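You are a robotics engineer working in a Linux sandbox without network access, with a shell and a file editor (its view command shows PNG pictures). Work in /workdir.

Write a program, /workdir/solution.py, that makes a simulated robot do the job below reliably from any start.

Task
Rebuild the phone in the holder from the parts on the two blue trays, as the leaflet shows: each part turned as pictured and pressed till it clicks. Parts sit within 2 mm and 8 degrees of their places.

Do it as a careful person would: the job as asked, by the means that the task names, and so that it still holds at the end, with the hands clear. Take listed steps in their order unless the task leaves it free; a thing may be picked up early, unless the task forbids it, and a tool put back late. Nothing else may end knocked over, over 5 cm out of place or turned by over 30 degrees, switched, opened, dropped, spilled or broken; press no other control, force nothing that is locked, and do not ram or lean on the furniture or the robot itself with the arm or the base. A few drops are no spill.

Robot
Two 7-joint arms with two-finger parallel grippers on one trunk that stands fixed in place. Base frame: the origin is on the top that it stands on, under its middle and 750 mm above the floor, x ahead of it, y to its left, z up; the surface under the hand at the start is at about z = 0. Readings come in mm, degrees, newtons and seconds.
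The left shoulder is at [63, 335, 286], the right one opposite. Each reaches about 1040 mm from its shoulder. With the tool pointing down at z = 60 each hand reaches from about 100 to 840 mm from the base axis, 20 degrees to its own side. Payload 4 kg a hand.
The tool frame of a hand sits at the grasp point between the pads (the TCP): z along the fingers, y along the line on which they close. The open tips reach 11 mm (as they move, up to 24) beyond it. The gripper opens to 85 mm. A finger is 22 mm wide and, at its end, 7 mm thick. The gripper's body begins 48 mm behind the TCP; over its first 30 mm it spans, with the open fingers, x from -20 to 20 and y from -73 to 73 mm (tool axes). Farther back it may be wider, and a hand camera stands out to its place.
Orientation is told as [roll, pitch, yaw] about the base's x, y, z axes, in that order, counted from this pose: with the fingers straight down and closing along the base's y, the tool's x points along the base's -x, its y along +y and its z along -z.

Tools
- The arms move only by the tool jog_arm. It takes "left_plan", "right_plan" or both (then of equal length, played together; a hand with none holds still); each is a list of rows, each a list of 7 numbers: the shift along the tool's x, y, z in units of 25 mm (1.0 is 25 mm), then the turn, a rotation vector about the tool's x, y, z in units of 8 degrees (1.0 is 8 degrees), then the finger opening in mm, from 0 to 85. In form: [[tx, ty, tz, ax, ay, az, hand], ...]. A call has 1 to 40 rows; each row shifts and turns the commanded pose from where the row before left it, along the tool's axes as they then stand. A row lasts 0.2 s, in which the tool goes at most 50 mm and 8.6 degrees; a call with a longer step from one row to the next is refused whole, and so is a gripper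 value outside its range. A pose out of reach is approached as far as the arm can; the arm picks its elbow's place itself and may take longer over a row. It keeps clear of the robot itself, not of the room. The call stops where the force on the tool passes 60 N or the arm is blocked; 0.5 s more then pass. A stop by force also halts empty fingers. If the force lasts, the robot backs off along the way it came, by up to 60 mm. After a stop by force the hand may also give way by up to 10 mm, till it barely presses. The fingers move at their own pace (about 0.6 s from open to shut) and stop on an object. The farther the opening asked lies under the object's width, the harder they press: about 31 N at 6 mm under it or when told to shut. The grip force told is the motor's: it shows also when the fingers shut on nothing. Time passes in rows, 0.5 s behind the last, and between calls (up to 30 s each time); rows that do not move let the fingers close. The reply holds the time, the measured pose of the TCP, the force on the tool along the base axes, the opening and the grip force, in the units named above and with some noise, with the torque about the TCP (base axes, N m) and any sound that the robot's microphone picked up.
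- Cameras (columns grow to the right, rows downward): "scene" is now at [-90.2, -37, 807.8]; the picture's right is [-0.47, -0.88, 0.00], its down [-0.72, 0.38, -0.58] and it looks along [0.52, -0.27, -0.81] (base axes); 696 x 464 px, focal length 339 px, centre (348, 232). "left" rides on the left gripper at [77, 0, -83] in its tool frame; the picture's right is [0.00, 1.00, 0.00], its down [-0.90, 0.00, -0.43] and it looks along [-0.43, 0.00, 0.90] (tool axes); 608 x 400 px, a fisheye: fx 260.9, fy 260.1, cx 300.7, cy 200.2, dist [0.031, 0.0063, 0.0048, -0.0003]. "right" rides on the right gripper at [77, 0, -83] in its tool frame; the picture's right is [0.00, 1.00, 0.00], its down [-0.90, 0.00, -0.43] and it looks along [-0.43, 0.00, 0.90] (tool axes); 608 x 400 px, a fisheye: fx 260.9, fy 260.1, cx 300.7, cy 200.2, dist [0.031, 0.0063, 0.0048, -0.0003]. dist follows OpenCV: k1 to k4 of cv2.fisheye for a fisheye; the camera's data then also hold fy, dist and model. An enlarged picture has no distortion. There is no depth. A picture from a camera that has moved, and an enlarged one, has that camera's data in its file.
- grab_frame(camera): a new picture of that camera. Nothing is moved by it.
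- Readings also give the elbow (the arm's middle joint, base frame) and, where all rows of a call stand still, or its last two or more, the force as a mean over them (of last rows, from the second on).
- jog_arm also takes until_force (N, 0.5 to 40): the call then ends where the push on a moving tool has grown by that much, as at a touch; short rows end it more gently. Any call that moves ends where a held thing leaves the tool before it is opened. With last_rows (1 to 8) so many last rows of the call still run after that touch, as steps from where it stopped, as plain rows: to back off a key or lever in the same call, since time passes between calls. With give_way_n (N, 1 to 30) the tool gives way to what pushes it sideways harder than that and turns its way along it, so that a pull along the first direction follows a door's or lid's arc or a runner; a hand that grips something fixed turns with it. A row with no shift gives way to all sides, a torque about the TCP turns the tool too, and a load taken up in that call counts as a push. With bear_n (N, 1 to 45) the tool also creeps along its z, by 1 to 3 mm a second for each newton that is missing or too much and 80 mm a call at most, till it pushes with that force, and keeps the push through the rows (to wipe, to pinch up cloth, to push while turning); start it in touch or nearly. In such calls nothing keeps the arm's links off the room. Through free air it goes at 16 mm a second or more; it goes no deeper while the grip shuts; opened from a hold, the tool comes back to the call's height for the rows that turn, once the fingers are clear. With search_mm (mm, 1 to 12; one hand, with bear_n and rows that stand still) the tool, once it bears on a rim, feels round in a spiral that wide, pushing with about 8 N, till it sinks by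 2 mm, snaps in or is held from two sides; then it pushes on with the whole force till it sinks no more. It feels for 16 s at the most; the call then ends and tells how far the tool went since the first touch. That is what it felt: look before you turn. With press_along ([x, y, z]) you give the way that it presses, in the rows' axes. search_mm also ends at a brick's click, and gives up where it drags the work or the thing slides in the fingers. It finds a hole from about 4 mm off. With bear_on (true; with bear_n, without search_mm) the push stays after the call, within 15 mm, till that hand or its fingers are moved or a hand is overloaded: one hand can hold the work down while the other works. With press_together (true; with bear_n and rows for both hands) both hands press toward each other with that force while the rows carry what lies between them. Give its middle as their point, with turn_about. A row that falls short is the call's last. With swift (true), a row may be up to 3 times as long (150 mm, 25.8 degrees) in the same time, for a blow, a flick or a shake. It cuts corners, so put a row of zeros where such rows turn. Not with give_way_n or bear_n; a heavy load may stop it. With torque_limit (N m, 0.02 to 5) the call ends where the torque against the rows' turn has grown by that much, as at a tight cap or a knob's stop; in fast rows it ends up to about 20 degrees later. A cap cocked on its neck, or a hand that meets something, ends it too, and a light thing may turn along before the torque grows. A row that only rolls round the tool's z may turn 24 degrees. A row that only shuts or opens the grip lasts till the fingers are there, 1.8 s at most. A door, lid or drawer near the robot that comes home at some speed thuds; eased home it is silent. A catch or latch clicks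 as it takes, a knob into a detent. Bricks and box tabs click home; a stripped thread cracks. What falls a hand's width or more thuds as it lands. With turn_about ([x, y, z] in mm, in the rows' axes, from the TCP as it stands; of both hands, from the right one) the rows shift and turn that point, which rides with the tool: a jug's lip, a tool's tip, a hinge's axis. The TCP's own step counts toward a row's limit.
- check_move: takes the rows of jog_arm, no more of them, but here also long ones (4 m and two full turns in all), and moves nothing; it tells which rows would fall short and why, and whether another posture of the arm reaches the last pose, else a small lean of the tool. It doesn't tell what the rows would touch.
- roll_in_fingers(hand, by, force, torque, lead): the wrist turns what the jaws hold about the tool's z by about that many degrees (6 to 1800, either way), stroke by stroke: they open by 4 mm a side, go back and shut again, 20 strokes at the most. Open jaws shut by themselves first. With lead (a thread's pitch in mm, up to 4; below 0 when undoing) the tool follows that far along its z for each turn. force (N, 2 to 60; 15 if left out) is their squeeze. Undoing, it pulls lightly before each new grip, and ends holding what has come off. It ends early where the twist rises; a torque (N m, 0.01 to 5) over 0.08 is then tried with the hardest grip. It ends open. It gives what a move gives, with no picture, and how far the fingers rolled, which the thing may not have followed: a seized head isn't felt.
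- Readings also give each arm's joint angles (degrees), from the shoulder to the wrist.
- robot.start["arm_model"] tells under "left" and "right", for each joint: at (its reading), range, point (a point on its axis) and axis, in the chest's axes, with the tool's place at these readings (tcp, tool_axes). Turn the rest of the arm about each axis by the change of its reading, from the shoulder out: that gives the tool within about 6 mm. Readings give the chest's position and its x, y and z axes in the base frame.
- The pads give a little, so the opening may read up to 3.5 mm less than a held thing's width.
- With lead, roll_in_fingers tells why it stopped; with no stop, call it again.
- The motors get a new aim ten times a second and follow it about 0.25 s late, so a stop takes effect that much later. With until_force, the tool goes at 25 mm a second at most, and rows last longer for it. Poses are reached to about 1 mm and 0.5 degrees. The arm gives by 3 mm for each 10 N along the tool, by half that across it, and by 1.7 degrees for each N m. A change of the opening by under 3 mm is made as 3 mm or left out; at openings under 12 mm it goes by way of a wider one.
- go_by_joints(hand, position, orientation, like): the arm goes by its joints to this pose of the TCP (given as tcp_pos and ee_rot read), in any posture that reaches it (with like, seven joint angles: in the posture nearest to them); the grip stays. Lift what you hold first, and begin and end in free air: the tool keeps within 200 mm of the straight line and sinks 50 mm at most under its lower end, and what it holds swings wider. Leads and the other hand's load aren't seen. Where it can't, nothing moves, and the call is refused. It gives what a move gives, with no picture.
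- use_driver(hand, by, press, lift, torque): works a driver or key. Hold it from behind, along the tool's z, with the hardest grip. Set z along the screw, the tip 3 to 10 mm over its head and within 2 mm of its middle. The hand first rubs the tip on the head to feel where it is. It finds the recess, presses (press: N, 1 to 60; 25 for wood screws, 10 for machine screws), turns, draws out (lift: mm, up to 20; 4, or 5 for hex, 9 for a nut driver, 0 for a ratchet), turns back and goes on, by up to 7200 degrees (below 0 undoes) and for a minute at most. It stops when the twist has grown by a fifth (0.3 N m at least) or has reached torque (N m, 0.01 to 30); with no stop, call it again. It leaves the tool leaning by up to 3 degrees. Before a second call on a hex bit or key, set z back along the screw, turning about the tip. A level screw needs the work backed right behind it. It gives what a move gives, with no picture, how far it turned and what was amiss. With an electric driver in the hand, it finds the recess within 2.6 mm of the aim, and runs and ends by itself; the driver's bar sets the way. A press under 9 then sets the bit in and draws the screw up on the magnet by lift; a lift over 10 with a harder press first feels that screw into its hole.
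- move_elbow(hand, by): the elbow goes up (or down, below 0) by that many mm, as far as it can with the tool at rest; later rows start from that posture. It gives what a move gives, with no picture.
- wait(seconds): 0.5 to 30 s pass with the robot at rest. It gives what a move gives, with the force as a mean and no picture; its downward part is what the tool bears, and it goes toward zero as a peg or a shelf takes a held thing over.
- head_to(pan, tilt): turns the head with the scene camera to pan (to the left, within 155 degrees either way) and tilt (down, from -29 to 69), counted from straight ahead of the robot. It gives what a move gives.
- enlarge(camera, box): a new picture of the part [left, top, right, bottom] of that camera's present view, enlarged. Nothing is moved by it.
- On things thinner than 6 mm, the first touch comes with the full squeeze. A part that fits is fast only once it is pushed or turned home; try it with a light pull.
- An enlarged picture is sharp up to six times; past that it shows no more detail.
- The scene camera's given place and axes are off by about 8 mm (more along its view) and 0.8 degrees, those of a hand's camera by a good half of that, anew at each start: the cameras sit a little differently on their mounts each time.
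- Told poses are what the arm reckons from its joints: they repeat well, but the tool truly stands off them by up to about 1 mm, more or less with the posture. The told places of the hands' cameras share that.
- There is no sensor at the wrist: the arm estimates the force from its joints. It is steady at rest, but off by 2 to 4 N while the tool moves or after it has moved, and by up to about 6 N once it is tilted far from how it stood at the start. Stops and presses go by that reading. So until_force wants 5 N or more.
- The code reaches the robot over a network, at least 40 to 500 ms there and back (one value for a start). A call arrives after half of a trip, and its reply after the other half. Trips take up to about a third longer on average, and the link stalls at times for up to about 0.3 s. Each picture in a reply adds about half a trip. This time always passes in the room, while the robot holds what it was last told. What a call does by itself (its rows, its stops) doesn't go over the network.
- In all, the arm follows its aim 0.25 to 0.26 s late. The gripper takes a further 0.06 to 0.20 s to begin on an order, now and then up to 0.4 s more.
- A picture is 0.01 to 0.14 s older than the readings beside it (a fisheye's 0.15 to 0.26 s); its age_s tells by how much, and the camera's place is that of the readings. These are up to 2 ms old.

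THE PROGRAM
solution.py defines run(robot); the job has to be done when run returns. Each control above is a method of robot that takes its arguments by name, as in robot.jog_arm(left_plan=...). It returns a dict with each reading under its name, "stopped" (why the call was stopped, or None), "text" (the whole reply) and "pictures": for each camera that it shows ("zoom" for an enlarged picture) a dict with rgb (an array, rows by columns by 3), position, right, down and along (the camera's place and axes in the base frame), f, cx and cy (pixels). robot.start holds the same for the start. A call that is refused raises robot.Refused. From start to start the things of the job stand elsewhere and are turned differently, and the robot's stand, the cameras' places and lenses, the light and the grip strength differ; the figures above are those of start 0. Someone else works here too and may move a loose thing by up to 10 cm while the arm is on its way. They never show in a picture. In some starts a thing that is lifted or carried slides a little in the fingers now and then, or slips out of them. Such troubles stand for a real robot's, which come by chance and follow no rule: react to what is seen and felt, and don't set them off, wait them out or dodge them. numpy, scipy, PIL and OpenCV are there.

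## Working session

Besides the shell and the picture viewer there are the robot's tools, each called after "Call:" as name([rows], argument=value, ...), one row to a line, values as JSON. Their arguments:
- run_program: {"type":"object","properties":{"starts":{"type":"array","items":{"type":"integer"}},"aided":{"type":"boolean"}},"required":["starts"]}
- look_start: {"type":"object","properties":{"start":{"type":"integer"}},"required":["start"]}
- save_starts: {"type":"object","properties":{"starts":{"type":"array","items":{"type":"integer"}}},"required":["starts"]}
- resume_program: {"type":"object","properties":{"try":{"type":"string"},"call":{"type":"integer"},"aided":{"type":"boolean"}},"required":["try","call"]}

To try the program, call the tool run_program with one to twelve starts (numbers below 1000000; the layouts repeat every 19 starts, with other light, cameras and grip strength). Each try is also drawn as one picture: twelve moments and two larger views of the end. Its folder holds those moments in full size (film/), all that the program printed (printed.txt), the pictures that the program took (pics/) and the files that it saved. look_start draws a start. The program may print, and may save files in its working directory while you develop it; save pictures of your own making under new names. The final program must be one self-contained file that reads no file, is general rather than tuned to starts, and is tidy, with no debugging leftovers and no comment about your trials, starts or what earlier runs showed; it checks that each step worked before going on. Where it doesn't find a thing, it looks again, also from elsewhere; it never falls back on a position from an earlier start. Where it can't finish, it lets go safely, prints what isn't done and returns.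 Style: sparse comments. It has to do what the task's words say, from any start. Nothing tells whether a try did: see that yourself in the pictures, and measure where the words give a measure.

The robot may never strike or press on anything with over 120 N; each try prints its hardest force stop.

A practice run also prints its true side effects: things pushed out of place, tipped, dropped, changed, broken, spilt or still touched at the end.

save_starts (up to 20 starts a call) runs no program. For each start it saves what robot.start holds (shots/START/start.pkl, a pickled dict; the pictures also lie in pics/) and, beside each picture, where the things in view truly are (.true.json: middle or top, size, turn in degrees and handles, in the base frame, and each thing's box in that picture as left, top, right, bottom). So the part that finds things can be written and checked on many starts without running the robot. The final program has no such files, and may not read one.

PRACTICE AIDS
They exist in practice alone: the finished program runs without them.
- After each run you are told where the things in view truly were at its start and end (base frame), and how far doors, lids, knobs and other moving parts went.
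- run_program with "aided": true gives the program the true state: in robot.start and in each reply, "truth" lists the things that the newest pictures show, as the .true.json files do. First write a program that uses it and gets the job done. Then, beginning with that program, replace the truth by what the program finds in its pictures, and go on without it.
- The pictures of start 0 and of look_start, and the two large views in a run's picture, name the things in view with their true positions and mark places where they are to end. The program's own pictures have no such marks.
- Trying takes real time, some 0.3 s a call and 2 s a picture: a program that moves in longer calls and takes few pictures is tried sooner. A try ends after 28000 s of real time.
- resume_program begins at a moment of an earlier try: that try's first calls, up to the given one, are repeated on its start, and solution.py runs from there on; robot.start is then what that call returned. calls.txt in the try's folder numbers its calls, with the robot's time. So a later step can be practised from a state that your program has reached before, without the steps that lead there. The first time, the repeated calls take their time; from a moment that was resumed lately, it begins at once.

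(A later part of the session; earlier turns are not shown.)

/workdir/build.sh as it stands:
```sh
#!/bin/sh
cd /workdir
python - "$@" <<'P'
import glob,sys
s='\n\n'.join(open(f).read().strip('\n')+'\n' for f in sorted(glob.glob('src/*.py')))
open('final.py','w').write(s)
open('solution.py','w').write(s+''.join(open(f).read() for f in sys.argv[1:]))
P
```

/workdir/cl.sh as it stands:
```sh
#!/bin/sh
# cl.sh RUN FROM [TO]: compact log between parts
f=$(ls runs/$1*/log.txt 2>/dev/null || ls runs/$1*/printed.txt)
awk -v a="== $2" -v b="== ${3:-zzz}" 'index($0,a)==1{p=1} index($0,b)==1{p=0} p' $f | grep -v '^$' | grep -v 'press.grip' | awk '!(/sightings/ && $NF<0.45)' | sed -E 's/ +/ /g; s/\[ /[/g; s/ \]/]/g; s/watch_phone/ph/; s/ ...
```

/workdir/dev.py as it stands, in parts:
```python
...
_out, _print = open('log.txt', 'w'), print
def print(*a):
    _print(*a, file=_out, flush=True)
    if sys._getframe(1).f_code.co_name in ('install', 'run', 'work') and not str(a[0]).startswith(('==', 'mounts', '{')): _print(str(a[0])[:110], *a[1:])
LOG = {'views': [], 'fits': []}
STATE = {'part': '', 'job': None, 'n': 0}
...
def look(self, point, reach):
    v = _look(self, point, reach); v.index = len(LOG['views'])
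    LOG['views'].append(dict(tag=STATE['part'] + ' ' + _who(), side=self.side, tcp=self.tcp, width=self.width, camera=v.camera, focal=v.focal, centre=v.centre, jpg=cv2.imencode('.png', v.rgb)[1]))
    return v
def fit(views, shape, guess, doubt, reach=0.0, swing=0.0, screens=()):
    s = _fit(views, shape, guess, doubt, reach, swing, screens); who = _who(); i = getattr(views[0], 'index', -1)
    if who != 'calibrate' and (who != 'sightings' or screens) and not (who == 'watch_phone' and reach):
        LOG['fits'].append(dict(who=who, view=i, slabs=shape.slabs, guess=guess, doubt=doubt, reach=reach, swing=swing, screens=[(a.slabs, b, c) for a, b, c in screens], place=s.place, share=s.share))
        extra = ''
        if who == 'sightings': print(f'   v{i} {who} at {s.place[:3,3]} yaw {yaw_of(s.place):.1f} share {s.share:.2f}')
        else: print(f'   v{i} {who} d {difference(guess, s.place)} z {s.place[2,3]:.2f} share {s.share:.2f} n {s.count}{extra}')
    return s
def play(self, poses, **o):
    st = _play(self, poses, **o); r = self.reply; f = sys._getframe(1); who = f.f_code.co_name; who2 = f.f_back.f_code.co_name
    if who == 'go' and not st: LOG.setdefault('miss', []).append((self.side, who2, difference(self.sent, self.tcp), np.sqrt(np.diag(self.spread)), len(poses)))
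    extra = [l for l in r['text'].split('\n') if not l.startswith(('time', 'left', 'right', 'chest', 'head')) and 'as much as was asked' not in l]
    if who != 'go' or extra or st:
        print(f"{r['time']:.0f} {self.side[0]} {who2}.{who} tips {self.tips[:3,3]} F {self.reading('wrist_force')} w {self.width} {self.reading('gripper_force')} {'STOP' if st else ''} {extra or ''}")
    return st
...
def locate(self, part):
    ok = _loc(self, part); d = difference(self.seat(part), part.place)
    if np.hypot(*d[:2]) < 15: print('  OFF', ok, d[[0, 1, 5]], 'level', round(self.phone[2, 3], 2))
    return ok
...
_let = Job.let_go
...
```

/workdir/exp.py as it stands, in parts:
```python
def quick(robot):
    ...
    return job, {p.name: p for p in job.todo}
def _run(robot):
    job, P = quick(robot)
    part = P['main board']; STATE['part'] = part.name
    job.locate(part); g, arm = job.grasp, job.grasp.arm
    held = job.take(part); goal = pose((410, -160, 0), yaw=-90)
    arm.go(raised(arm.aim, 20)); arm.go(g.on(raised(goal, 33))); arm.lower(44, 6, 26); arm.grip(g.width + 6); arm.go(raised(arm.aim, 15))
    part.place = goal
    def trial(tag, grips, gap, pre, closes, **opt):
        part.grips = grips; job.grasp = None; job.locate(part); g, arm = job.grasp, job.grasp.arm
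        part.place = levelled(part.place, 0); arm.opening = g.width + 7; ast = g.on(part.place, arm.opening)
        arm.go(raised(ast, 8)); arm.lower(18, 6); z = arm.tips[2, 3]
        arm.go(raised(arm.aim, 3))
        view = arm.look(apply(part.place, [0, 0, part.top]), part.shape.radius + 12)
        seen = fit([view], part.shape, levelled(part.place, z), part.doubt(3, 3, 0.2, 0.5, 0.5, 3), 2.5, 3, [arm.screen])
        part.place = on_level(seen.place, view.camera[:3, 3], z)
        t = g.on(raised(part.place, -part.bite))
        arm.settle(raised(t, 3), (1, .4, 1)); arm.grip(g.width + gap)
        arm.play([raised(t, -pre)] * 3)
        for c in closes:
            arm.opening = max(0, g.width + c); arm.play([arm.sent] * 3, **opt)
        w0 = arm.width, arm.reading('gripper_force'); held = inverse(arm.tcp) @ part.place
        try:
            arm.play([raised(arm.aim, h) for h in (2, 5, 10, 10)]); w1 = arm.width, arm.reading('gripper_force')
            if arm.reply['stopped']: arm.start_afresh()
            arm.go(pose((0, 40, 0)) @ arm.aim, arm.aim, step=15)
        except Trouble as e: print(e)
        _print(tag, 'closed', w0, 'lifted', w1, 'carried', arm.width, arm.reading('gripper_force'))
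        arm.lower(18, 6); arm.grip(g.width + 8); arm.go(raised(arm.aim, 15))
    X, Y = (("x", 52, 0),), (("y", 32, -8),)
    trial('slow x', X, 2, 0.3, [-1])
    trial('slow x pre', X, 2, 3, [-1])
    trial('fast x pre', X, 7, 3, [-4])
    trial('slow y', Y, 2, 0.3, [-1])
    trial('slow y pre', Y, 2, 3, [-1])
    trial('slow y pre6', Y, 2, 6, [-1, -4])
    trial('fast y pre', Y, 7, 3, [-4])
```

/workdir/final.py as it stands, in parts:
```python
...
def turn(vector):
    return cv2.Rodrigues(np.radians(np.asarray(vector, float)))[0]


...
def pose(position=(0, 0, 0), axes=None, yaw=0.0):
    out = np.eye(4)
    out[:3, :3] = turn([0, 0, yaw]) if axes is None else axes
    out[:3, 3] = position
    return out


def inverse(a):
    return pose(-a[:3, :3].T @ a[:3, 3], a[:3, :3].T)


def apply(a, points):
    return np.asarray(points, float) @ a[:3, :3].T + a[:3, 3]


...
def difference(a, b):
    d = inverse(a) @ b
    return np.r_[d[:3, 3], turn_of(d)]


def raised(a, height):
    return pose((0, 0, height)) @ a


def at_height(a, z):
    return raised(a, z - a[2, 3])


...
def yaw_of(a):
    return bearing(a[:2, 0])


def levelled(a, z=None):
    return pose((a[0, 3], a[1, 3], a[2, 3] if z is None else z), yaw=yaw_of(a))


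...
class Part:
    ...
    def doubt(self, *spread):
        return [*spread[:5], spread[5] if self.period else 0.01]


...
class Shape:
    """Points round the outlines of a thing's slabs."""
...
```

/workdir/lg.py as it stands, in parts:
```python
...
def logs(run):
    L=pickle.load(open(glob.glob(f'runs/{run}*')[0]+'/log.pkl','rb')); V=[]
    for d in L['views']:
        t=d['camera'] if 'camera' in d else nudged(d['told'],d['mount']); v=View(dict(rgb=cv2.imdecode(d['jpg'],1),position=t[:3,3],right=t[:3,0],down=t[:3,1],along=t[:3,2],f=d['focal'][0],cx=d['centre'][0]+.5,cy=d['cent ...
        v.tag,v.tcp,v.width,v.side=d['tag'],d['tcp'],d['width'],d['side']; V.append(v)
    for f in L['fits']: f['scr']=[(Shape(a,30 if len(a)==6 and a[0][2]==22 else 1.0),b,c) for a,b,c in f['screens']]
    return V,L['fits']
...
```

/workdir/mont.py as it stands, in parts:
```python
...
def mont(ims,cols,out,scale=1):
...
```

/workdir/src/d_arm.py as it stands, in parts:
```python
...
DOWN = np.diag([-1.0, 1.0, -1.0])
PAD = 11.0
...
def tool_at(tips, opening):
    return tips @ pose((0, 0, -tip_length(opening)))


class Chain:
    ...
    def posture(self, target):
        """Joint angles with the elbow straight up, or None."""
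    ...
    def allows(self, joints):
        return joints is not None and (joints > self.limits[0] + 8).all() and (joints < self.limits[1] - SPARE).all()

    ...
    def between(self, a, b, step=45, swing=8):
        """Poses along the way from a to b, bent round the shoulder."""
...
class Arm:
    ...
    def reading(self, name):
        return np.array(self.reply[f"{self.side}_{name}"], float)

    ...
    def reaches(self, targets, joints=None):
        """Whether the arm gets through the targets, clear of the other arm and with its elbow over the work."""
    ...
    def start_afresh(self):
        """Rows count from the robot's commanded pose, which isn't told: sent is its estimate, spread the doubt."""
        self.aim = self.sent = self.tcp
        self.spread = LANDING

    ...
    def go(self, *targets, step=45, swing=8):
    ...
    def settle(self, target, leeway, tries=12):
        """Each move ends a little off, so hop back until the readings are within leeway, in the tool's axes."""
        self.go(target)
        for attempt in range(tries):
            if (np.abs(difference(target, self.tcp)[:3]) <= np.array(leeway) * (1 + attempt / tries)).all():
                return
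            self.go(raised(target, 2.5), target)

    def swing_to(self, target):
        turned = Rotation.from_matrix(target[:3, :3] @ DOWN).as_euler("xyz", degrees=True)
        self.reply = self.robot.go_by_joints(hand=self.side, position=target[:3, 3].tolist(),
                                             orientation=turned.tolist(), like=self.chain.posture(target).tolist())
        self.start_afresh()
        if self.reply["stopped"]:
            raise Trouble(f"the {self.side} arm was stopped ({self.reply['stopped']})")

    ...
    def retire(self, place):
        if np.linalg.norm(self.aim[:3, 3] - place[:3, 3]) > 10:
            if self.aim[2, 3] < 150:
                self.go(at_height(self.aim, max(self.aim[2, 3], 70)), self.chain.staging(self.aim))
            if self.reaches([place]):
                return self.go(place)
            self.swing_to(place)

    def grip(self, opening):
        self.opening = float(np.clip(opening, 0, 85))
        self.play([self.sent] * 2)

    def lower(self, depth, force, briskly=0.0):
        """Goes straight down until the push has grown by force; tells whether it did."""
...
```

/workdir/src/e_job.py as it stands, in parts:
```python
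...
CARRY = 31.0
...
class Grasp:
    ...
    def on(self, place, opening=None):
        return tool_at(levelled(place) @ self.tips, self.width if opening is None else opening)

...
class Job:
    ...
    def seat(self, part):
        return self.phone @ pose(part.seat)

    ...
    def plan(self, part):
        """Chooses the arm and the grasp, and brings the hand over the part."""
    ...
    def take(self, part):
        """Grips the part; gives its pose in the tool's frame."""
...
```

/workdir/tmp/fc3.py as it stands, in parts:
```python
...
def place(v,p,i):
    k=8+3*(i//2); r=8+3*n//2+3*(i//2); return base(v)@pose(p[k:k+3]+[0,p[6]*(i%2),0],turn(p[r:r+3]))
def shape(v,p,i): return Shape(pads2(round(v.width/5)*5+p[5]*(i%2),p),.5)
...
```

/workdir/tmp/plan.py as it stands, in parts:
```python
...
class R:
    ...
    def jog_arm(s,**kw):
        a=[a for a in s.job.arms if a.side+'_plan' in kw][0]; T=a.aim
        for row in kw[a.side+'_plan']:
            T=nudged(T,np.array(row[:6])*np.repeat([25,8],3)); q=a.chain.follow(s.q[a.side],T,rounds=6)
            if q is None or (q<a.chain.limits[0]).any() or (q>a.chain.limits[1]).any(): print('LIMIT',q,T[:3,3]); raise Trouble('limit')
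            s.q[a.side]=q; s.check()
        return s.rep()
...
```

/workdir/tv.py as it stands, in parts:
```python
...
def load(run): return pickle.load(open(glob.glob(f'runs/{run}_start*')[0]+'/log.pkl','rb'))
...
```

```bash
cd /workdir && ./cl.sh 027 "" 2>/dev/null | head -0; grep -v sightings runs/027_start13/log.txt | sed -E 's/ +/ /g' | cut -c1-140 | sed -n 8,60p; python - <<'P'
import pickle,numpy as np
np.set_printoptions(precision=2,suppress=True,linewidth=200)
L=pickle.load(open('/workdir/runs/027_start13/log.pkl','rb'))
M=np.array([m[2] for m in L['miss']]); print(len(M),M.std(0),M.mean(0)); print(L['miss'][-1][3])
for m in L['miss'][:14]: print(m[0],m[1],m[2],m[3],m[4])
P
```

```text
49 r take.grip tips [ 287.23 -211.79 11.36] F [-4. 0.3 0.5] w 51.9 17.9 
56 r _run.lower tips [ 410.26 -159.56 0.46] F [-1.4 1.9 1.4] w 51.9 18.0 STOP 
57 r _run.grip tips [ 410.27 -159.57 1.72] F [-1.3 1.9 0.8] w 58.0 0.0 
 grasp ('left', 0, 90, 52, 'main board') [ 55. 52. 2. 68. -2. 60. -53.]
75 l trial.lower tips [ 410.4 -159.17 -0.11] F [ 0.2 0.6 -0.5] w 59.2 0.1 STOP 
 v6 trial d [ 0.15 -0.33 -0.27 0.31 -0.21 0.01] z -0.38 share 0.80 n 914
80 l trial.grip tips [ 410.6 -158.96 2.77] F [ 1.2 -1.5 -1.8] w 54.5 0.1 
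81 l _run.trial tips [ 410.4 -159.06 -0.43] F [ 0.2 -0.5 0.7] w 54.5 0.0 
82 l _run.trial tips [ 410.4 -159.36 0. ] F [-0.4 -0.2 1.1] w 51.6 0.7 
84 l _run.trial tips [ 410.1 -159.16 9.35] F [1. 0.1 0.8] w 51.3 0.1 
89 l trial.lower tips [ 411. -159.03 0.9 ] F [1.4 1.3 0.7] w 51.6 0.3 STOP 
90 l trial.grip tips [ 411. -158.93 2.65] F [ 1.6 1.2 -0.2] w 60.3 0.2 
99 l trial.lower tips [ 411.1 -159.4 -0.17] F [-0.6 -1. 1.5] w 54.8 0.9 STOP 
 v8 trial d [-0.07 -0.27 -0.35 0.33 -0.16 -0.15] z -0.52 share 0.80 n 914
105 l trial.grip tips [ 410.44 -158.2 2.39] F [ 2.8 0.3 -1.3] w 53.6 0.0 
106 l _run.trial tips [ 410.54 -159.2 -0.25] F [-0.7 2.1 4.5] w 53.9 1.4 
108 l _run.trial tips [ 411.17 -159.64 1.33] F [0.8 2.3 8.3] w 48.4 4.0 
109 l _run.trial tips [ 410.24 -158.7 5.65] F [ 1. -1. -2.6] w 51.3 0.0 STOP ['stopped in row 4 (left hand): the held thing left the tool; t
114 l trial.lower tips [ 411.07 -159.71 0.75] F [1. 0.5 1.4] w 51.3 0.1 STOP 
116 l trial.grip tips [ 410.17 -158.4 2.65] F [ 0.2 -0.2 0.1] w 60.3 0.1 
124 l trial.lower tips [ 409.23 -159.2 -0.21] F [ 0.5 -0.2 -0.3] w 59.2 0.0 STOP 
 v10 trial d [-0.33 -0.29 -0.13 0.34 -0.2 -0.15] z -0.34 share 0.80 n 914
128 l trial.grip tips [ 409.33 -159. 3.89] F [ 1.8 0. -1.6] w 59.2 0.0 
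130 l _run.trial tips [ 409.43 -159.5 -0.21] F [1.7 0.7 2.6] w 59.2 0.2 
131 l _run.trial tips [ 410.6 -160.64 1.77] F [ 0.1 1.4 -0.8] w 48.1 1.0 STOP ['stopped in row 2 (left hand): the held thing left the tool; 
133 l _run.trial tips [ 410.5 -160.17 11.37] F [ 2.1 -0.6 0. ] w 48.1 0.1 
139 l trial.lower tips [ 410.5 -160.54 1.87] F [ 0.1 -1.5 2.1] w 48.1 0.5 STOP 
140 l trial.grip tips [ 410.5 -160.53 4.18] F [ 0.2 -1.8 0.6] w 60.0 0.0 
 grasp ('right', 0, 0, 32, 'main board') [ 30. 31. 4. 115. -4. 35. -113.]
159 r trial.lower tips [ 409.72 -153.1 0.12] F [-2.3 0. -0.3] w 38.9 0.1 STOP 
 v12 trial d [-0.16 -0.32 0.08 -0. 0.14 -0.01] z 0.19 share 0.79 n 914
163 r trial.grip tips [ 409.02 -153.3 3.45] F [-1. 0.3 -1.4] w 33.9 0.1 
165 r _run.trial tips [ 409.22 -152.8 0.45] F [-1.2 1.5 -0.6] w 33.9 0.0 
166 r _run.trial tips [ 409.52 -152.6 0.6 ] F [-1.2 1.8 1.3] w 31.3 1.7 
168 r _run.trial tips [ 409.12 -153. 9.7 ] F [-1.1 1. -1.2] w 31.3 0.1 
173 r trial.lower tips [ 409.26 -152.74 1.5 ] F [-1. 1.2 1.8] w 31.3 0.3 STOP 
174 r trial.grip tips [ 409.3 -152.74 2.36] F [-0.9 1.3 0. ] w 40.0 0.1 
182 r trial.lower tips [ 408.72 -152.6 0.38] F [-1.1 0. 1. ] w 35.1 0.1 STOP 
 v14 trial d [ 0.18 0.09 -0.24 0.02 0.17 -0.03] z 0.14 share 0.77 n 914
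188 r trial.grip tips [ 408.28 -153.8 3.35] F [-1.1 0.6 -1.5] w 33.9 0.0 
190 r _run.trial tips [ 408.54 -153.8 0.01] F [-2.9 0.4 7.9] w 34.5 1.2 
191 r _run.trial tips [ 409.38 -153.3 1.26] F [-3.5 -0.8 10.3] w 29.6 3.5 
192 r _run.trial tips [ 408.34 -153.2 6.73] F [-2.3 1.1 -1.5] w 31.6 0.1 STOP ['stopped in row 4 (right hand): the held thing left the tool;
197 r trial.lower tips [ 408.44 -152.9 1.73] F [-3.1 0.3 1.4] w 31.6 0.0 STOP 
199 r trial.grip tips [ 408.44 -152.9 2.6 ] F [-2.7 0.3 0.5] w 40.3 0.0 
206 r trial.lower tips [ 410.6 -152.5 1.41] F [-0.6 1.4 2.7] w 32.5 0.0 STOP 
 v16 trial d [-0.09 -0.73 -1.02 -0.08 -0.03 0.17] z 0.39 share 0.75 n 914
215 r trial.grip tips [ 409.2 -153.4 3.42] F [-0.7 1.1 0.6] w 33.6 0.2 
216 r _run.trial tips [ 409.5 -153.2 -0.15] F [-1.6 0.3 12. ] w 33.9 0.5 
218 r _run.trial tips [ 409.58 -152.6 1.23] F [-2.4 0.5 15.4] w 29.3 4.0 
220 r _run.trial tips [ 410.48 -152.4 1.5 ] F [-1.7 0.2 16.2] w 26.1 1.9 
221 r _run.trial tips [ 409. -153.78 4.16] F [ 0. 0. -0.7] w 25.5 0.0 STOP ['stopped in row 4 (right hand): the held thing left the tool; th
226 r trial.lower tips [ 408.9 -153.88 2.16] F [-1.8 -1.3 1.3] w 28.4 0.1 STOP 
64 [0.42 0.44 1.09 0.14 0.1  0.12] [ 0.01  0.11  0.27  0.   -0.02 -0.01]
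[0.18 0.18 0.18 0.09 0.09 0.09]
left quick [ 0.6  0.6  0.8  0.2 -0.2  0.1] [0.3  0.3  0.3  0.15 0.15 0.15] 2
right quick [ 0.3  0.6 -0.2 -0.2 -0.3 -0. ] [0.3  0.3  0.3  0.15 0.15 0.15] 2
left retire [ 0.1  1.5  0.3  0.2 -0.2  0.2] [0.26 0.42 0.4  0.11 0.11 0.11] 6
right plan [ 0.05  0.3   0.   -0.1  -0.15 -0.  ] [0.23 0.23 0.23 0.11 0.11 0.11] 2
right travel [-1.39  0.07  0.12  0.   -0.1  -0.  ] [0.52 0.45 0.34 0.09 0.09 0.09] 10
right take [ 0.26  1.08  0.56  0.1  -0.2   0.19] [0.28 0.25 0.2  0.06 0.07 0.08] 3
right take [ 0.6   0.36  0.15  0.1  -0.1   0.19] [0.22 0.21 0.18 0.07 0.07 0.08] 2
right settle [ 0.4   0.02  0.02  0.1  -0.1   0.11] [0.19 0.18 0.16 0.06 0.07 0.07] 2
right _run [ 0.14  0.18 -0.28 -0.02  0.11  0.08] [0.17 0.17 0.16 0.07 0.07 0.08] 2
right _run [-0.1  -0.5   0.62  0.1  -0.1  -0.1 ] [0.17 0.21 0.22 0.07 0.07 0.07] 4
right _run [ 0.3  0.   0.3  0.1 -0.1 -0.1] [0.18 0.2  0.2  0.08 0.08 0.08] 2
right retire [-0.4  0.3  0.1  0.1 -0.  -0.1] [0.22 0.23 0.17 0.07 0.07 0.07] 5
right retire [-0.7  0.   0.5  0.1  0.  -0. ] [0.44 0.39 0.3  0.07 0.07 0.07] 9
left plan [-0.5 -0.1  0.2  0.2 -0.2  0.1] [0.2  0.24 0.23 0.09 0.08 0.08] 2
```

```bash
cd /workdir
python - <<'P'
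s=open('exp.py').read()
s=s[:s.index("    def trial(")]+'''    def trial(tag, grips, lean, pre):
        part.grips = grips; job.grasp = None; job.locate(part); g, arm = job.grasp, job.grasp.arm
        part.place = levelled(part.place, 0); arm.opening = g.width + 7
        axis, width, shift = grips[0]; middle, closing = ((0, shift), 90) if axis == "x" else ((shift, 0), 0)
        for a in job.arms[::-1] if 0 else [arm]:
            for flip in (0, 180):
                tips = pose((*middle, 0), turn([0, 0, closing + flip]) @ DOWN @ turn([0, lean, 0])) @ pose((PAD, 0, 0))
                t = tool_at(part.place @ tips, arm.opening); st = raised(t, 60); q = arm.chain.posture(st)
                if arm.chain.allows(q) and arm.reaches([st, t], q): break
            else: _print(tag, 'no reach'); return
        arm.go(raised(arm.aim, 30))
        if arm.reaches([st, t]): arm.go(st)
        else: arm.go(raised(arm.aim, 100)); arm.swing_to(raised(st, 100)); arm.go(st)
        arm.go(raised(t, 8)); arm.lower(18, 6); z = (arm.tips @ pose((-PAD, 0, 0)))[2, 3]
        arm.go(raised(arm.aim, 3))
        view = arm.look(apply(part.place, [0, 0, part.top]), part.shape.radius + 12)
        seen = fit([view], part.shape, levelled(part.place, 0), part.doubt(3, 3, 2, 0.5, 0.5, 3), 2.5, 3, [arm.screen])
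        part.place = levelled(seen.place, z)
        t = tool_at(part.place @ tips, width)
        arm.settle(raised(t, 2.5), (2, .4, 2)); arm.play([raised(t, -pre)] * 3)
        arm.grip(width - 4)
        w0 = arm.width, arm.reading('gripper_force'); w1 = None
        try:
            arm.go(raised(arm.aim, 12), step=4); w1 = arm.width, arm.reading('gripper_force')
            arm.go(pose((0, 40, 0)) @ arm.aim, arm.aim, step=15)
            arm.look(apply(part.place, [0, 0, 14]), part.shape.radius + 22)
        except Trouble as e: print(e)
        _print(tag, 'corner z', round(z, 2), 'seen z', seen.place[2, 3].round(2), 'closed', w0, 'lifted', w1, 'carried', arm.width, arm.reading('gripper_force'))
        arm.lower(18, 6); arm.grip(g.width + 8); arm.go(raised(arm.aim, 50)); part.place = levelled(part.place, 0)
    X, Y = (("x", 52, 0),), (("y", 32, 0),)
    for lean in (20, 35, 50): trial(f'x {lean}', X, lean, 0.3)
    trial(f'x 8', X, 8, 0.3)
'''
open('exp.py','w').write(s)
P
./build.sh dev.py exp.py
```

```text
(no output)
```

Call:
run_program(starts=[13], aided=true)

```text
start 13: the program crashed; ended at 110 s after 50 calls; force stops 0; side effects: rb leaflet is still touched; picture: runs/028_start13/film.png
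truly, at the start (base frame, mm): rear camera middle [243.0, 179.0, 16.0], turned -66.0 degrees; earpiece middle [267.0, 122.0, 15.0], turned -66.0 degrees; front camera middle [291.0, 67.0, 16.0], turned -66.0 degrees; main board middle [286.0, -211.0, 15.0], turned -72.0 degrees; shield can middle [191.0, 157.0, 14.0], turned -66.0 degrees; charging board middle [214.0, 99.0, 16.0], turned -66.0 degrees; loudspeaker middle [240.0, 45.0, 16.0], turned -66.0 degrees; sim reader middle [140.0, 134.0, 15.0], turned -66.0 degrees; vibration motor middle [165.0, 77.0, 15.0], turned -66.0 degrees; slim battery middle [316.0, -283.0, 16.0], turned -72.0 degrees; flex strip middle [230.0, -311.0, 15.0], turned -72.0 degrees; board cover middle [206.0, -237.0, 15.0], turned -72.0 degrees; port bracket middle [189.0, 22.0, 15.0], turned -66.0 degrees; teal back cover middle [299.0, -373.0, 16.0], turned -72.0 degrees; phone leaflet middle [562.0, -73.0, 133.0], turned -88.0 degrees; small blue kitting tray middle [214.0, 99.0, 8.0], turned -66.0 degrees
truly, at the end (base frame, mm): rear camera middle [243.0, 179.0, 16.0], turned -66.0 degrees; earpiece middle [267.0, 122.0, 15.0], turned -66.0 degrees; front camera middle [291.0, 67.0, 16.0], turned -66.0 degrees; main board middle [410.0, -160.0, 2.0], turned -90.0 degrees; shield can middle [191.0, 157.0, 14.0], turned -66.0 degrees; charging board middle [214.0, 99.0, 16.0], turned -66.0 degrees; loudspeaker middle [240.0, 45.0, 16.0], turned -66.0 degrees; sim reader middle [140.0, 134.0, 15.0], turned -66.0 degrees; vibration motor middle [165.0, 77.0, 15.0], turned -66.0 degrees; slim battery middle [316.0, -283.0, 16.0], turned -72.0 degrees; flex strip middle [230.0, -311.0, 15.0], turned -72.0 degrees; board cover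 middle [206.0, -238.0, 15.0], turned -72.0 degrees; port bracket middle [189.0, 22.0, 15.0], turned -66.0 degrees; teal back cover middle [299.0, -373.0, 16.0], turned -72.0 degrees; phone leaflet middle [562.0, -73.0, 133.0], turned -88.0 degrees; large blue kitting tray middle [271.0, -301.0, 9.0], turned -72.0 degrees
x 20 corner z -0.37 seen z -0.28 closed (51.9, array(16.8)) lifted (51.9, array(16.5)) carried 51.9 16.5
times None
Traceback (most recent call last):
  File "solution.py", line 1128, in run
    try: _run(robot)
         ~~~~^^^^^^^
  File "solution.py", line 1178, in _run
    for lean in (20, 35, 50): trial(f'x {lean}', X, lean, 0.3)
                              ~~~~~^^^^^^^^^^^^^^^^^^^^^^^^^^^
  File "solution.py", line 1161, in trial
    arm.go(raised(t, 8)); arm.lower(18, 6); z = (arm.tips @ pose((-PAD, 0, 0)))[2, 3]
    ~~~~~~^^^^^^^^^^^^^^
  File "solution.py", line 624, in go
    raise Trouble(f"the {self.side} arm fell short of its aim")
<run_path>.Trouble: the left arm fell short of its aim
```

```bash
cd /workdir && ls runs/028_start13/film; tail -12 runs/028_start13/log.txt | cut -c1-200; python - <<'P'
import cv2,glob
f=sorted(glob.glob('/workdir/runs/028_start13/film/*'))
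im=cv2.imread('/workdir/runs/028_start13/film.png'); cv2.imwrite('/workdir/tmp/a.png',im[400:1000])
P
```

```text
00_0s.png
01_11s.png
02_27s.png
03_34s.png
04_42s.png
05_55s.png
06_61s.png
07_79s.png
08_85s.png
09_91s.png
10_106s.png
11_110s.png
   v6 trial d [-0.5  -1.44 -0.28  0.18 -0.12 -0.06] z -0.28 share 0.83 n 914
90 l _run.trial tips [ 399.9  -160.05    4.18] F [ 0.8 -1.4 -1.5] w 58.0 0.0  
91 l trial.grip tips [ 399.11 -160.01    3.38] F [ 1.2 -0.7  0.1] w 51.9 16.8  
99 l trial.lower tips [ 399.47 -159.81    3.49] F [ 0.5 -2.4  0.2] w 51.9 16.5 STOP 
101 l trial.grip tips [ 400.13 -159.71    5.11] F [ 0.7 -2.4  0. ] w 60.9 0.2  
  grasp ('left', 0, -90, 52, 'main board') [ 56.  52.   4.  68.  -4.  60. 128.]
   v8 sightings at [ 409.66 -159.58   -0.69] yaw -90.0 share 0.82
   v8 sightings at [ 409.61 -159.62   -0.52] yaw 90.1 share 0.54
   v8 sightings at [ 419.53 -139.62   -0.48] yaw 90.0 share 0.41
   v8 sightings at [ 422.76 -136.01   -0.08] yaw -89.6 share 0.23
110 l trial.go tips [ 407.47 -166.29   29.91] F [ 1.1 -1.4 -1.4] w 60.9 0.0  ['the left forearm leant on something, up to 31 N', 'hardest press of base, trunk or arm so far: 31 N']
times None
```

View /workdir/tmp/a.png

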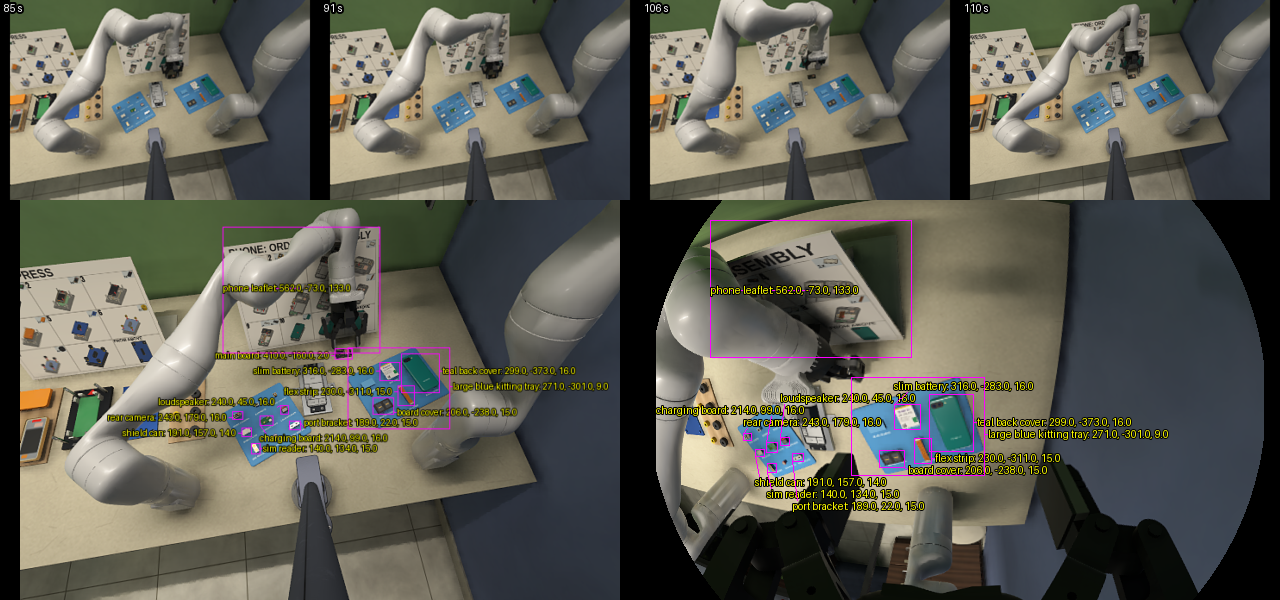

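```bash
cd /workdir
cat > tmp/held.py <<'P'
exec(open('lg.py').read().split("if __name__")[0])
np.set_printoptions(precision=1,suppress=True,linewidth=200)
for run in ('026_start38','026_start40','026_start41','026_start43','026_start44','026_start54'):
    V,F=logs(run); last=None; print(run)
    for f in F:
        if f['who']!='lay' or V[f['view']].tag==last: continue
        v=V[f['view']]; last=v.tag; S=Shape(f['slabs'],.5); rnd=f['doubt'][5]<.1
        s=fit([v],S,f['guess'],[3,3,3,8,8,.01 if rnd else 5],3,0 if rnd else 4,f['scr'])
        def tool(p):
            d=difference(f['guess'],p); R=(inverse(v.tcp)@f['guess'])[:3,:3]; return np.r_[R@d[:3],R@d[3:]]
        a,b=tool(f['place']),tool(s.place)
        if np.abs(a[:3]).max()>1.1 or np.abs(a[3:]).max()>3 or s.share>f['share']+.05: print(f"  {v.tag[:12]:12} v{f['view']}",a,f"{f['share']:.2f} | loose",b,f'{s.share:.2f}')
P
python tmp/held.py
```

```text
026_start38
  main board l v22 [ 0.3 -0.  -1.2  1.8  0.1 -0.2] 0.72 | loose [ 0.3 -0.  -1.2  1.8  0.1 -0.2] 0.72
  shield can l v27 [-0.2  0.2 -2.2 -7.1 -1.5  0.7] 0.79 | loose [-0.1  0.2 -2.3 -7.8 -1.4  0.2] 0.79
  charging boa v32 [-0.3 -0.  -1.4  0.5 -2.3 -1.5] 0.70 | loose [-1.3 -0.1 -0.1 -1.4 -3.4 -2.9] 0.70
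  vibration mo v42 [ 0.1  0.2 -0.8 -3.8 -0.9  0. ] 0.95 | loose [ 0.7  0.2 -1.5 -4.7 -0.4  0. ] 0.97
  flex strip l v57 [ 0.2  0.4 -0.6 -4.9  0.4  0.3] 0.70 | loose [ 1.5  0.4 -1.8 -5.3  0.8  0.2] 0.71
  port bracket v62 [-0.1 -0.1 -1.2  0.7 -1.3 -1. ] 0.91 | loose [ 0.  -0.  -1.3  0.1 -1.2 -1.4] 0.91
  board cover  v67 [-0.1  0.5 -1.7 -5.2 -0.2  0.8] 0.90 | loose [-0.1  0.5 -1.8 -5.2 -0.2  0.8] 0.90
026_start40
  main board l v22 [-1.5  0.2  0.7  2.3 -1.6 -0.8] 0.63 | loose [-1.8  0.2  1.1  2.3 -1.9 -0.7] 0.63
026_start41
  front camera v12 [ 0.1  0.  -0.3 -0.1  4.5  1. ] 0.72 | loose [ 0.6  0.1 -0.8 -0.6  6.3  1.5] 0.72
  charging boa v32 [-0.3 -0.1 -2.   6.1  2.2 -0.7] 0.62 | loose [ 0.2  0.1 -2.6  8.3  2.7  0.9] 0.64
  sim reader l v47 [-0.4 -0.  -1.2  0.1 -0.1  0.2] 0.71 | loose [-0.8 -0.1 -0.7  0.4 -0.6  0.3] 0.72
026_start43
  shield can l v27 [-1.  -0.  -2.1  1.4  0.4  0.2] 0.52 | loose [-1.7 -0.1 -1.2  1.5 -0.5  0.1] 0.54
  charging boa v32 [-0.4 -0.5 -0.6 -1.8 -0.2 -4. ] 0.59 | loose [-1.5 -0.4  0.9 -1.8 -1.4 -3.9] 0.63
  loudspeaker  v37 [-0.4 -0.  -1.5 -0.1 -4.1  0.2] 0.92 | loose [-0.5 -0.  -1.3 -0.1 -4.4  0.2] 0.92
  vibration mo v42 [-0.1 -0.2 -1.8  4.  -1.2 -0. ] 0.95 | loose [ 0.1 -0.2 -2.1  5.  -1.  -0. ] 0.96
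  slim battery v52 [ 0.3  0.1 -1.1 -1.2  0.1 -0.1] 0.78 | loose [ 0.3  0.1 -1.2 -1.2  0.1 -0.1] 0.78
  flex strip l v57 [ 0.1 -0.2 -1.   4.4  0.5  0.4] 0.90 | loose [ 0.2 -0.2 -1.1  5.1  0.6  0.4] 0.90
026_start44
  earpiece lay v7 [-0.1 -0.1 -1.2 -0.3 -1.7 -0.2] 0.89 | loose [-0.  -0.1 -1.3 -0.2 -1.8 -0.2] 0.89
  shield can l v28 [-1.2 -0.1 -2.8 -1.4 -0.7 -1. ] 0.55 | loose [-1.8 -0.1 -2.  -1.1 -1.8 -0.8] 0.57
  vibration mo v43 [-0.   0.  -1.2 -5.  -1.1 -0. ] 0.93 | loose [ 0.2  0.1 -1.6 -6.  -0.9  0. ] 0.94
  sim reader l v48 [-0.  -0.3  0.3  3.2 -2.  -0.5] 0.69 | loose [-0.6 -0.2  1.1  2.8 -3.3 -0.4] 0.68
  flex strip l v58 [-0.2  0.3 -0.8 -7.7  0.6 -0.3] 0.76 | loose [-3.3  0.6  2.4 -8.4 -1.1 -0.2] 0.81
026_start54
  main board l v22 [ 0.5  0.  -1.4 -0.1 -0.   0. ] 0.79 | loose [ 0.6  0.1 -1.5 -0.1  0.   0. ] 0.79
  shield can l v27 [-0.  -0.1 -0.9  1.1 -4.   0.9] 0.78 | loose [ 0.  -0.1 -1.   1.4 -4.   1.1] 0.78
  loudspeaker  v37 [ 0.4  0.1 -1.1 -0.8  0.2  0.7] 0.93 | loose [ 0.7  0.1 -1.5 -0.8  0.6  0.7] 0.94
  vibration mo v42 [-0.1 -0.1 -1.2  5.2 -1.2 -0. ] 0.95 | loose [ 0.1 -0.2 -1.4  6.2 -1.1 -0. ] 0.96
```

```bash
cd /workdir
python - <<'P'
s=open('exp.py').read()
s=s[:s.index("def _run(")]+'''def _run(robot):
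    job, P = quick(robot); rng = np.random.default_rng(int(abs(robot.start['left_tcp_pos'][0] * 10)))
    _en = robot.enlarge; LOG['truth'] = []
    def en(**k):
        r = _en(**k); LOG['truth'].append((len(LOG['views']), r.get('truth'))); return r
    robot.enlarge = en
    LOG['phone'] = job.phone; STATE['part'] = 'wide'
    for arm in job.arms: arm.look(job.phone[:3, 3] + [0, 200 * arm.outward, 0], 190)
    LOG['homes'] = {}
    for part in job.todo:
        STATE['part'] = part.name
        try:
            if part.place is None or not job.locate(part): continue
            g, arm = job.grasp, job.grasp.arm
            held = job.take(part); LOG['homes'][part.name] = part.place
            arm.go(raised(arm.aim, CARRY - part.place[2, 3] + g.sag), step=10)
            way = arm.chain.between(arm.aim, g.on(at_height(job.seat(part), CARRY + g.sag)), 15)
            k = int(len(way) * rng.uniform(0.15, 0.8)); path = [arm.sent] + way[:k + 2]
            rows = [[*map(float, difference(a, b) / np.repeat([25, 8], 3)), float(arm.opening if i < k - 1 else g.width + 6)] for i, (a, b) in enumerate(zip(path, path[1:]))]
            arm.reply = robot.jog_arm(**{arm.side + '_plan': rows}); arm.sent = arm.aim = path[-1]
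            if arm.reply['stopped']: arm.start_afresh()
            spot = (way[k] @ held)[:3, 3] * [1, 1, 0] + [0, 0, 5]
            arm.opening = 85; top = g.on(pose((*spot[:2], 65), yaw=yaw_of(way[k] @ held)), 85)
            arm.go(at_height(arm.aim, top[2, 3]), top)
            STATE['part'] = part.name + ' drop'
            for spin in (0, 65, -65):
                t = pose(spot, yaw=spin) @ pose(-spot) @ top
                if arm.reaches([t]): arm.go(t); arm.look(spot, 45 + part.shape.radius); LOG['views'][-1]['spot'] = spot
            t = [t for t in LOG['truth'][-1][1] if t['name'] == part.name]
            _print(part.name[:8], *[(np.round(np.array(u['centre']) - spot * [1, 1, 0]).tolist(), u['tilt']) for u in t])
        except Trouble as e: _print(part.name, str(e)[:60]); _let(job)
    STATE['part'] = 'wide'
    for arm in job.arms: arm.retire(arm.lookout)
    for arm in job.arms: arm.look(job.phone[:3, 3] + [0, 200 * arm.outward, 0], 190)
'''
open('exp.py','w').write(s)
P
./build.sh dev.py exp.py
```

```text
(no output)
```

Call:
run_program(starts=[13,5,7], aided=true)

```text
start 13: the program crashed; ended at 189 s after 108 calls; force stops 0; side effects: none; picture: runs/029_start13/film.png
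truly, at the start (base frame, mm): rear camera middle [243.0, 179.0, 16.0], turned -66.0 degrees; earpiece middle [267.0, 122.0, 15.0], turned -66.0 degrees; front camera middle [291.0, 67.0, 16.0], turned -66.0 degrees; main board middle [286.0, -211.0, 15.0], turned -72.0 degrees; shield can middle [191.0, 157.0, 14.0], turned -66.0 degrees; charging board middle [214.0, 99.0, 16.0], turned -66.0 degrees; loudspeaker middle [240.0, 45.0, 16.0], turned -66.0 degrees; sim reader middle [140.0, 134.0, 15.0], turned -66.0 degrees; vibration motor middle [165.0, 77.0, 15.0], turned -66.0 degrees; slim battery middle [316.0, -283.0, 16.0], turned -72.0 degrees; flex strip middle [230.0, -311.0, 15.0], turned -72.0 degrees; board cover middle [206.0, -237.0, 15.0], turned -72.0 degrees; port bracket middle [189.0, 22.0, 15.0], turned -66.0 degrees; teal back cover middle [299.0, -373.0, 16.0], turned -72.0 degrees; phone leaflet middle [562.0, -73.0, 133.0], turned -88.0 degrees; small blue kitting tray middle [214.0, 99.0, 8.0], turned -66.0 degrees
truly, at the end (base frame, mm): rear camera middle [278.0, 135.0, 8.0], turned -74.0 degrees; earpiece middle [303.0, 69.0, 7.0], turned -73.0 degrees; front camera middle [310.0, 31.0, 5.0], turned -70.0 degrees; main board middle [286.0, -208.0, 15.0], turned -74.0 degrees; shield can middle [276.0, 63.0, 6.0], turned -76.0 degrees; charging board middle [214.0, 101.0, 16.0], turned -67.0 degrees; loudspeaker middle [240.0, 45.0, 16.0], turned -66.0 degrees; sim reader middle [140.0, 134.0, 15.0], turned -66.0 degrees; vibration motor middle [165.0, 78.0, 15.0], turned -66.0 degrees; slim battery middle [316.0, -283.0, 16.0], turned -72.0 degrees; flex strip middle [230.0, -311.0, 15.0], turned -72.0 degrees; board cover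 middle [206.0, -237.0, 15.0], turned -72.0 degrees; port bracket middle [188.0, 23.0, 15.0], turned -66.0 degrees; teal back cover middle [299.0, -373.0, 16.0], turned -72.0 degrees; small blue kitting tray middle [214.0, 99.0, 8.0], turned -66.0 degrees; thumb nut middle [215.0, 296.0, 14.0], turned -90.0 degrees
earpiece ([-11.0, 17.0, 7.0], 0)
front ca ([-11.0, 13.0, 5.0], 90)
rear cam ([-18.0, 26.0, 8.0], 0)
main boa ([-11.0, -18.0, 15.0], 0)
shield c ([-16.0, 16.0, 6.0], 0)
charging board the fingers missed the charging board
times None
Traceback (most recent call last):
  File "solution.py", line 1155, in _run
    held = job.take(part); LOG['homes'][part.name] = part.place
  File "solution.py", line 930, in take
    raise Trouble(f"the fingers missed the {part.name}")
<run_path>.Trouble: the fingers missed the charging board

During handling of the above exception, another exception occurred:

Traceback (most recent call last):
  File "solution.py", line 1128, in run
    try: _run(robot)
         ~~~~^^^^^^^
  File "solution.py", line 1171, in _run
    except Trouble as e: _print(part.name, str(e)[:60]); _let(job)
                                                         ~~~~^^^^^
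  File "solution.py", line 1028, in let_go
    arm.go(at_height(arm.aim, max(arm.aim[2, 3], 80)), step=10)
    ~~~~~~^^^^^^^^^^^^^^^^^^^^^^^^^^^^^^^^^^^^^^^^^^^^^^^^^^^^^
  File "solution.py", line 621, in go
    raise Trouble(f"the {self.side} arm was stopped ({stopped})")
<run_path>.Trouble: the right arm was stopped (stopped in row 3 (right hand): the held thing left the tool; the commanded pose is now the measured one)

start 5: the program ran to its end; ended at 493 s after 281 calls; force stops 0; side effects: none; picture: runs/029_start5/film.png
truly, at the start (base frame, mm): rear camera middle [336.0, 276.0, 16.0], turned -109.0 degrees; earpiece middle [315.0, 217.0, 15.0], turned -109.0 degrees; front camera middle [296.0, 161.0, 16.0], turned -109.0 degrees; main board middle [328.0, -80.0, 15.0], turned -89.0 degrees; shield can middle [283.0, 295.0, 14.0], turned -109.0 degrees; charging board middle [261.0, 237.0, 16.0], turned -109.0 degrees; loudspeaker middle [243.0, 179.0, 16.0], turned -109.0 degrees; sim reader middle [230.0, 313.0, 15.0], turned -109.0 degrees; vibration motor middle [210.0, 254.0, 15.0], turned -109.0 degrees; slim battery middle [335.0, -157.0, 16.0], turned -89.0 degrees; flex strip middle [245.0, -158.0, 15.0], turned -89.0 degrees; board cover middle [244.0, -81.0, 15.0], turned -89.0 degrees; port bracket middle [190.0, 198.0, 15.0], turned -109.0 degrees; teal back cover middle [291.0, -239.0, 16.0], turned -89.0 degrees; phone leaflet middle [561.0, 50.0, 133.0], turned -94.0 degrees; thumb nut middle [386.0, 396.0, 14.0], turned -90.0 degrees
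truly, at the end (base frame, mm): rear camera middle [363.0, 164.0, 3.0], turned -97.0 degrees; earpiece middle [336.0, 155.0, 2.0], turned -101.0 degrees; front camera middle [314.0, 132.0, 8.0], turned -100.0 degrees; main board middle [331.0, -44.0, 10.0], turned -90.0 degrees; shield can middle [329.0, 139.0, 6.0], turned -92.0 degrees; charging board middle [261.0, 160.0, 8.0], turned -105.0 degrees; loudspeaker middle [253.0, 84.0, 19.0], turned -90.0 degrees; sim reader middle [287.0, 146.0, 7.0], turned -94.0 degrees; vibration motor middle [257.0, 135.0, 6.0], turned -101.0 degrees; slim battery middle [335.0, -126.0, 12.0], turned -92.0 degrees; flex strip middle [292.0, -52.0, 9.0], turned -163.0 degrees; board cover middle [277.0, -26.0, 7.0], turned -86.0 degrees; port bracket middle [222.0, 143.0, 5.0], turned -100.0 degrees; teal back cover middle [315.0, -184.0, 14.0], turned -89.0 degrees; blue pressure plate middle [308.0, 560.0, 14.0], turned -88.0 degrees; yellow buffer middle [329.0, 450.0, 12.0], turned -90.0 degrees
earpiece ([-3.0, -7.0, 2.0], 0)
front ca ([-9.0, 20.0, 8.0], 0)
rear cam ([-1.0, 18.0, 3.0], 0)
main boa ([-1.0, -17.0, 10.0], 18)
shield c ([-2.0, 28.0, 6.0], 4)
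charging ([1.0, 28.0, 8.0], 0)
loudspea ([2.0, 24.0, 19.0], 45)
vibratio ([-5.0, 24.0, 5.0], 48)
sim read ([-5.0, 21.0, 7.0], 0)
slim bat ([0.0, -17.0, 12.0], 13)
flex str ([-6.0, -27.0, 14.0], 13)
port bra ([-8.0, 20.0, 5.0], 10)
board co ([-13.0, -16.0, 7.0], 1)
teal bac ([-5.0, -18.0, 14.0], 7)
times None

start 7: the program ran to its end; ended at 551 s after 292 calls; force stops 0; side effects: none; picture: runs/029_start7/film.png
truly, at the start (base frame, mm): rear camera middle [291.0, 177.0, 16.0], turned -106.0 degrees; earpiece middle [274.0, 118.0, 15.0], turned -106.0 degrees; front camera middle [258.0, 60.0, 16.0], turned -106.0 degrees; main board middle [344.0, -226.0, 15.0], turned -106.0 degrees; shield can middle [237.0, 192.0, 14.0], turned -106.0 degrees; charging board middle [218.0, 133.0, 16.0], turned -106.0 degrees; loudspeaker middle [204.0, 75.0, 16.0], turned -106.0 degrees; sim reader middle [183.0, 207.0, 15.0], turned -106.0 degrees; vibration motor middle [166.0, 148.0, 15.0], turned -106.0 degrees; slim battery middle [328.0, -301.0, 16.0], turned -106.0 degrees; flex strip middle [242.0, -276.0, 15.0], turned -106.0 degrees; board cover middle [264.0, -202.0, 15.0], turned -106.0 degrees; port bracket middle [150.0, 90.0, 15.0], turned -106.0 degrees; teal back cover middle [263.0, -366.0, 16.0], turned -106.0 degrees; phone leaflet middle [573.0, -52.0, 133.0], turned -91.0 degrees; thumb nut middle [386.0, 296.0, 14.0], turned -90.0 degrees
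truly, at the end (base frame, mm): rear camera middle [319.0, 122.0, 3.0], turned -104.0 degrees; earpiece middle [290.0, 93.0, 7.0], turned -103.0 degrees; front camera middle [272.0, 47.0, 8.0], turned -106.0 degrees; main board middle [349.0, -140.0, 2.0], turned -96.0 degrees; shield can middle [317.0, 41.0, 1.0], turned -95.0 degrees; charging board middle [240.0, 46.0, 8.0], turned -98.0 degrees; loudspeaker middle [233.0, 13.0, 3.0], turned -98.0 degrees; sim reader middle [273.0, 59.0, 11.0], turned -98.0 degrees; vibration motor middle [208.0, 104.0, 7.0], turned -102.0 degrees; slim battery middle [332.0, -165.0, 7.0], turned -94.0 degrees; flex strip middle [274.0, -165.0, 10.0], turned -97.0 degrees; board cover middle [302.0, -142.0, 10.0], turned -91.0 degrees; port bracket middle [199.0, 20.0, 2.0], turned -96.0 degrees; teal back cover middle [302.0, -206.0, 15.0], turned -99.0 degrees; blue pressure plate middle [308.0, 460.0, 14.0], turned -88.0 degrees; yellow buffer middle [329.0, 350.0, 12.0], turned -90.0 degrees
earpiece ([-16.0, 24.0, 7.0], 0)
front ca ([-16.0, 17.0, 8.0], 0)
rear cam ([-7.0, 21.0, 3.0], 0)
main boa ([1.0, -11.0, 2.0], 0)
shield c ([-6.0, 20.0, 1.0], 0)
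charging ([-7.0, 21.0, 8.0], 0)
loudspea ([-4.0, 15.0, 3.0], 0)
vibratio ([-10.0, 20.0, 7.0], 0)
sim read ([-8.0, 16.0, 11.0], 19)
slim bat ([6.0, -22.0, 7.0], 2)
flex str ([-4.0, -19.0, 10.0], 5)
port bra ([-15.0, 19.0, 2.0], 0)
board co ([-7.0, -28.0, 10.0], 16)
teal bac ([-1.0, -21.0, 15.0], 3)
times None
```

```bash
cd /workdir && grep -v sightings runs/029_start13/log.txt | sed -E 's/ +/ /g' | cut -c1-170 | tail -22; cat > tmp/wide.py <<'P'
exec(open('lg.py').read().split("if __name__")[0])
V,F=logs('029_start5')
ims=[]
for v in V[-2:]:
    im,valid,pts=v.plan(v.rgb,np.array([290,50+(150 if v.side=='left' else -170),5.4]),190,.5)
    ims.append(np.ascontiguousarray((255*(im[::-1,::-1,::-1].transpose(1,0,2)/255.)**.7).astype(np.uint8)))
mont(ims,2,'tmp/a.png')
P
python tmp/wide.py
```

```text
 grasp ('right', 0, 0, 10, 'front camera') [ 53. 37. -9. 102. 8. 42. -132.]
70 r take.lower tips [294.1 62.2 9.57] F [-3.7 -0.5 1. ] w 16.5 0.1 STOP 
 v10 take d [-0.36 -0.15 0.03 0.04 0.08 0.18] z 12.69 share 0.93 n 160
75 r take.grip tips [293.78 62.44 13.9 ] F [-4. -0.2 0.5] w 9.9 18.5 
 grasp ('right', 0, 0, 13, 'rear camera') [ 66. 45. -7. 84. 6. 52. -141.]
95 r take.lower tips [243.82 177.56 5.19] F [-0.9 0.4 0.1] w 20.3 0.1 STOP 
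 v14 take d [-0.36 -0.06 0.02 0.07 -0.01 0.03] z 12.81 share 0.92 n 476
100 r take.grip tips [243.62 178.06 14.01] F [-1.8 0.8 -0.4] w 13.3 17.2 
 grasp ('right', 0, 90, 52, 'main board') [ 3. 24. -31. 138. 32. 24. -43.]
120 r take.lower tips [ 286.8 -212.2 4.99] F [-1.8 0.8 0.8] w 59.2 0.1 STOP 
 v18 take d [-0.53 0.02 0.55 0.29 -0.27 -0.17] z 13.15 share 0.79 n 914
126 r take.grip tips [ 286.93 -211.09 11.36] F [-1.3 -0.2 0.6] w 51.9 18.0 
 grasp ('right', 0, 90, 24, 'shield can') [ 58. 45. -29. 92. 26. 50. -73.]
151 r take.lower tips [193.76 157.28 5.23] F [-2.8 -0.4 1.2] w 31.6 0.1 STOP 
 v23 take d [ 0.03 -0.6 0.18 -0.24 0.02 -0. ] z 13.01 share 0.86 n 304
155 r take.grip tips [192.68 156.74 11.47] F [-1.8 0.4 1.7] w 24.1 17.8 
 grasp ('right', 0, 90, 30.5, 'charging board') [ 51. 41. -30. 102. 27. 45. -70.]
182 r take.lower tips [218.13 99.83 5.17] F [-2.2 0.2 1.2] w 37.7 0.0 STOP 
 v28 take d [ 0.28 -0.82 0.37 -0.03 0.21 0.24] z 13.14 share 0.78 n 320
188 r take.grip tips [217.67 99.34 14.62] F [-0.5 -1. 6. ] w 24.9 2.2 
189 r let_go.go tips [217.16 99.88 32.67] F [-2. 1. -0.8] w 24.1 0.1 STOP ['stopped in row 3 (right hand): the held thing left the tool; the commanded pose is now the mea
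times None
```

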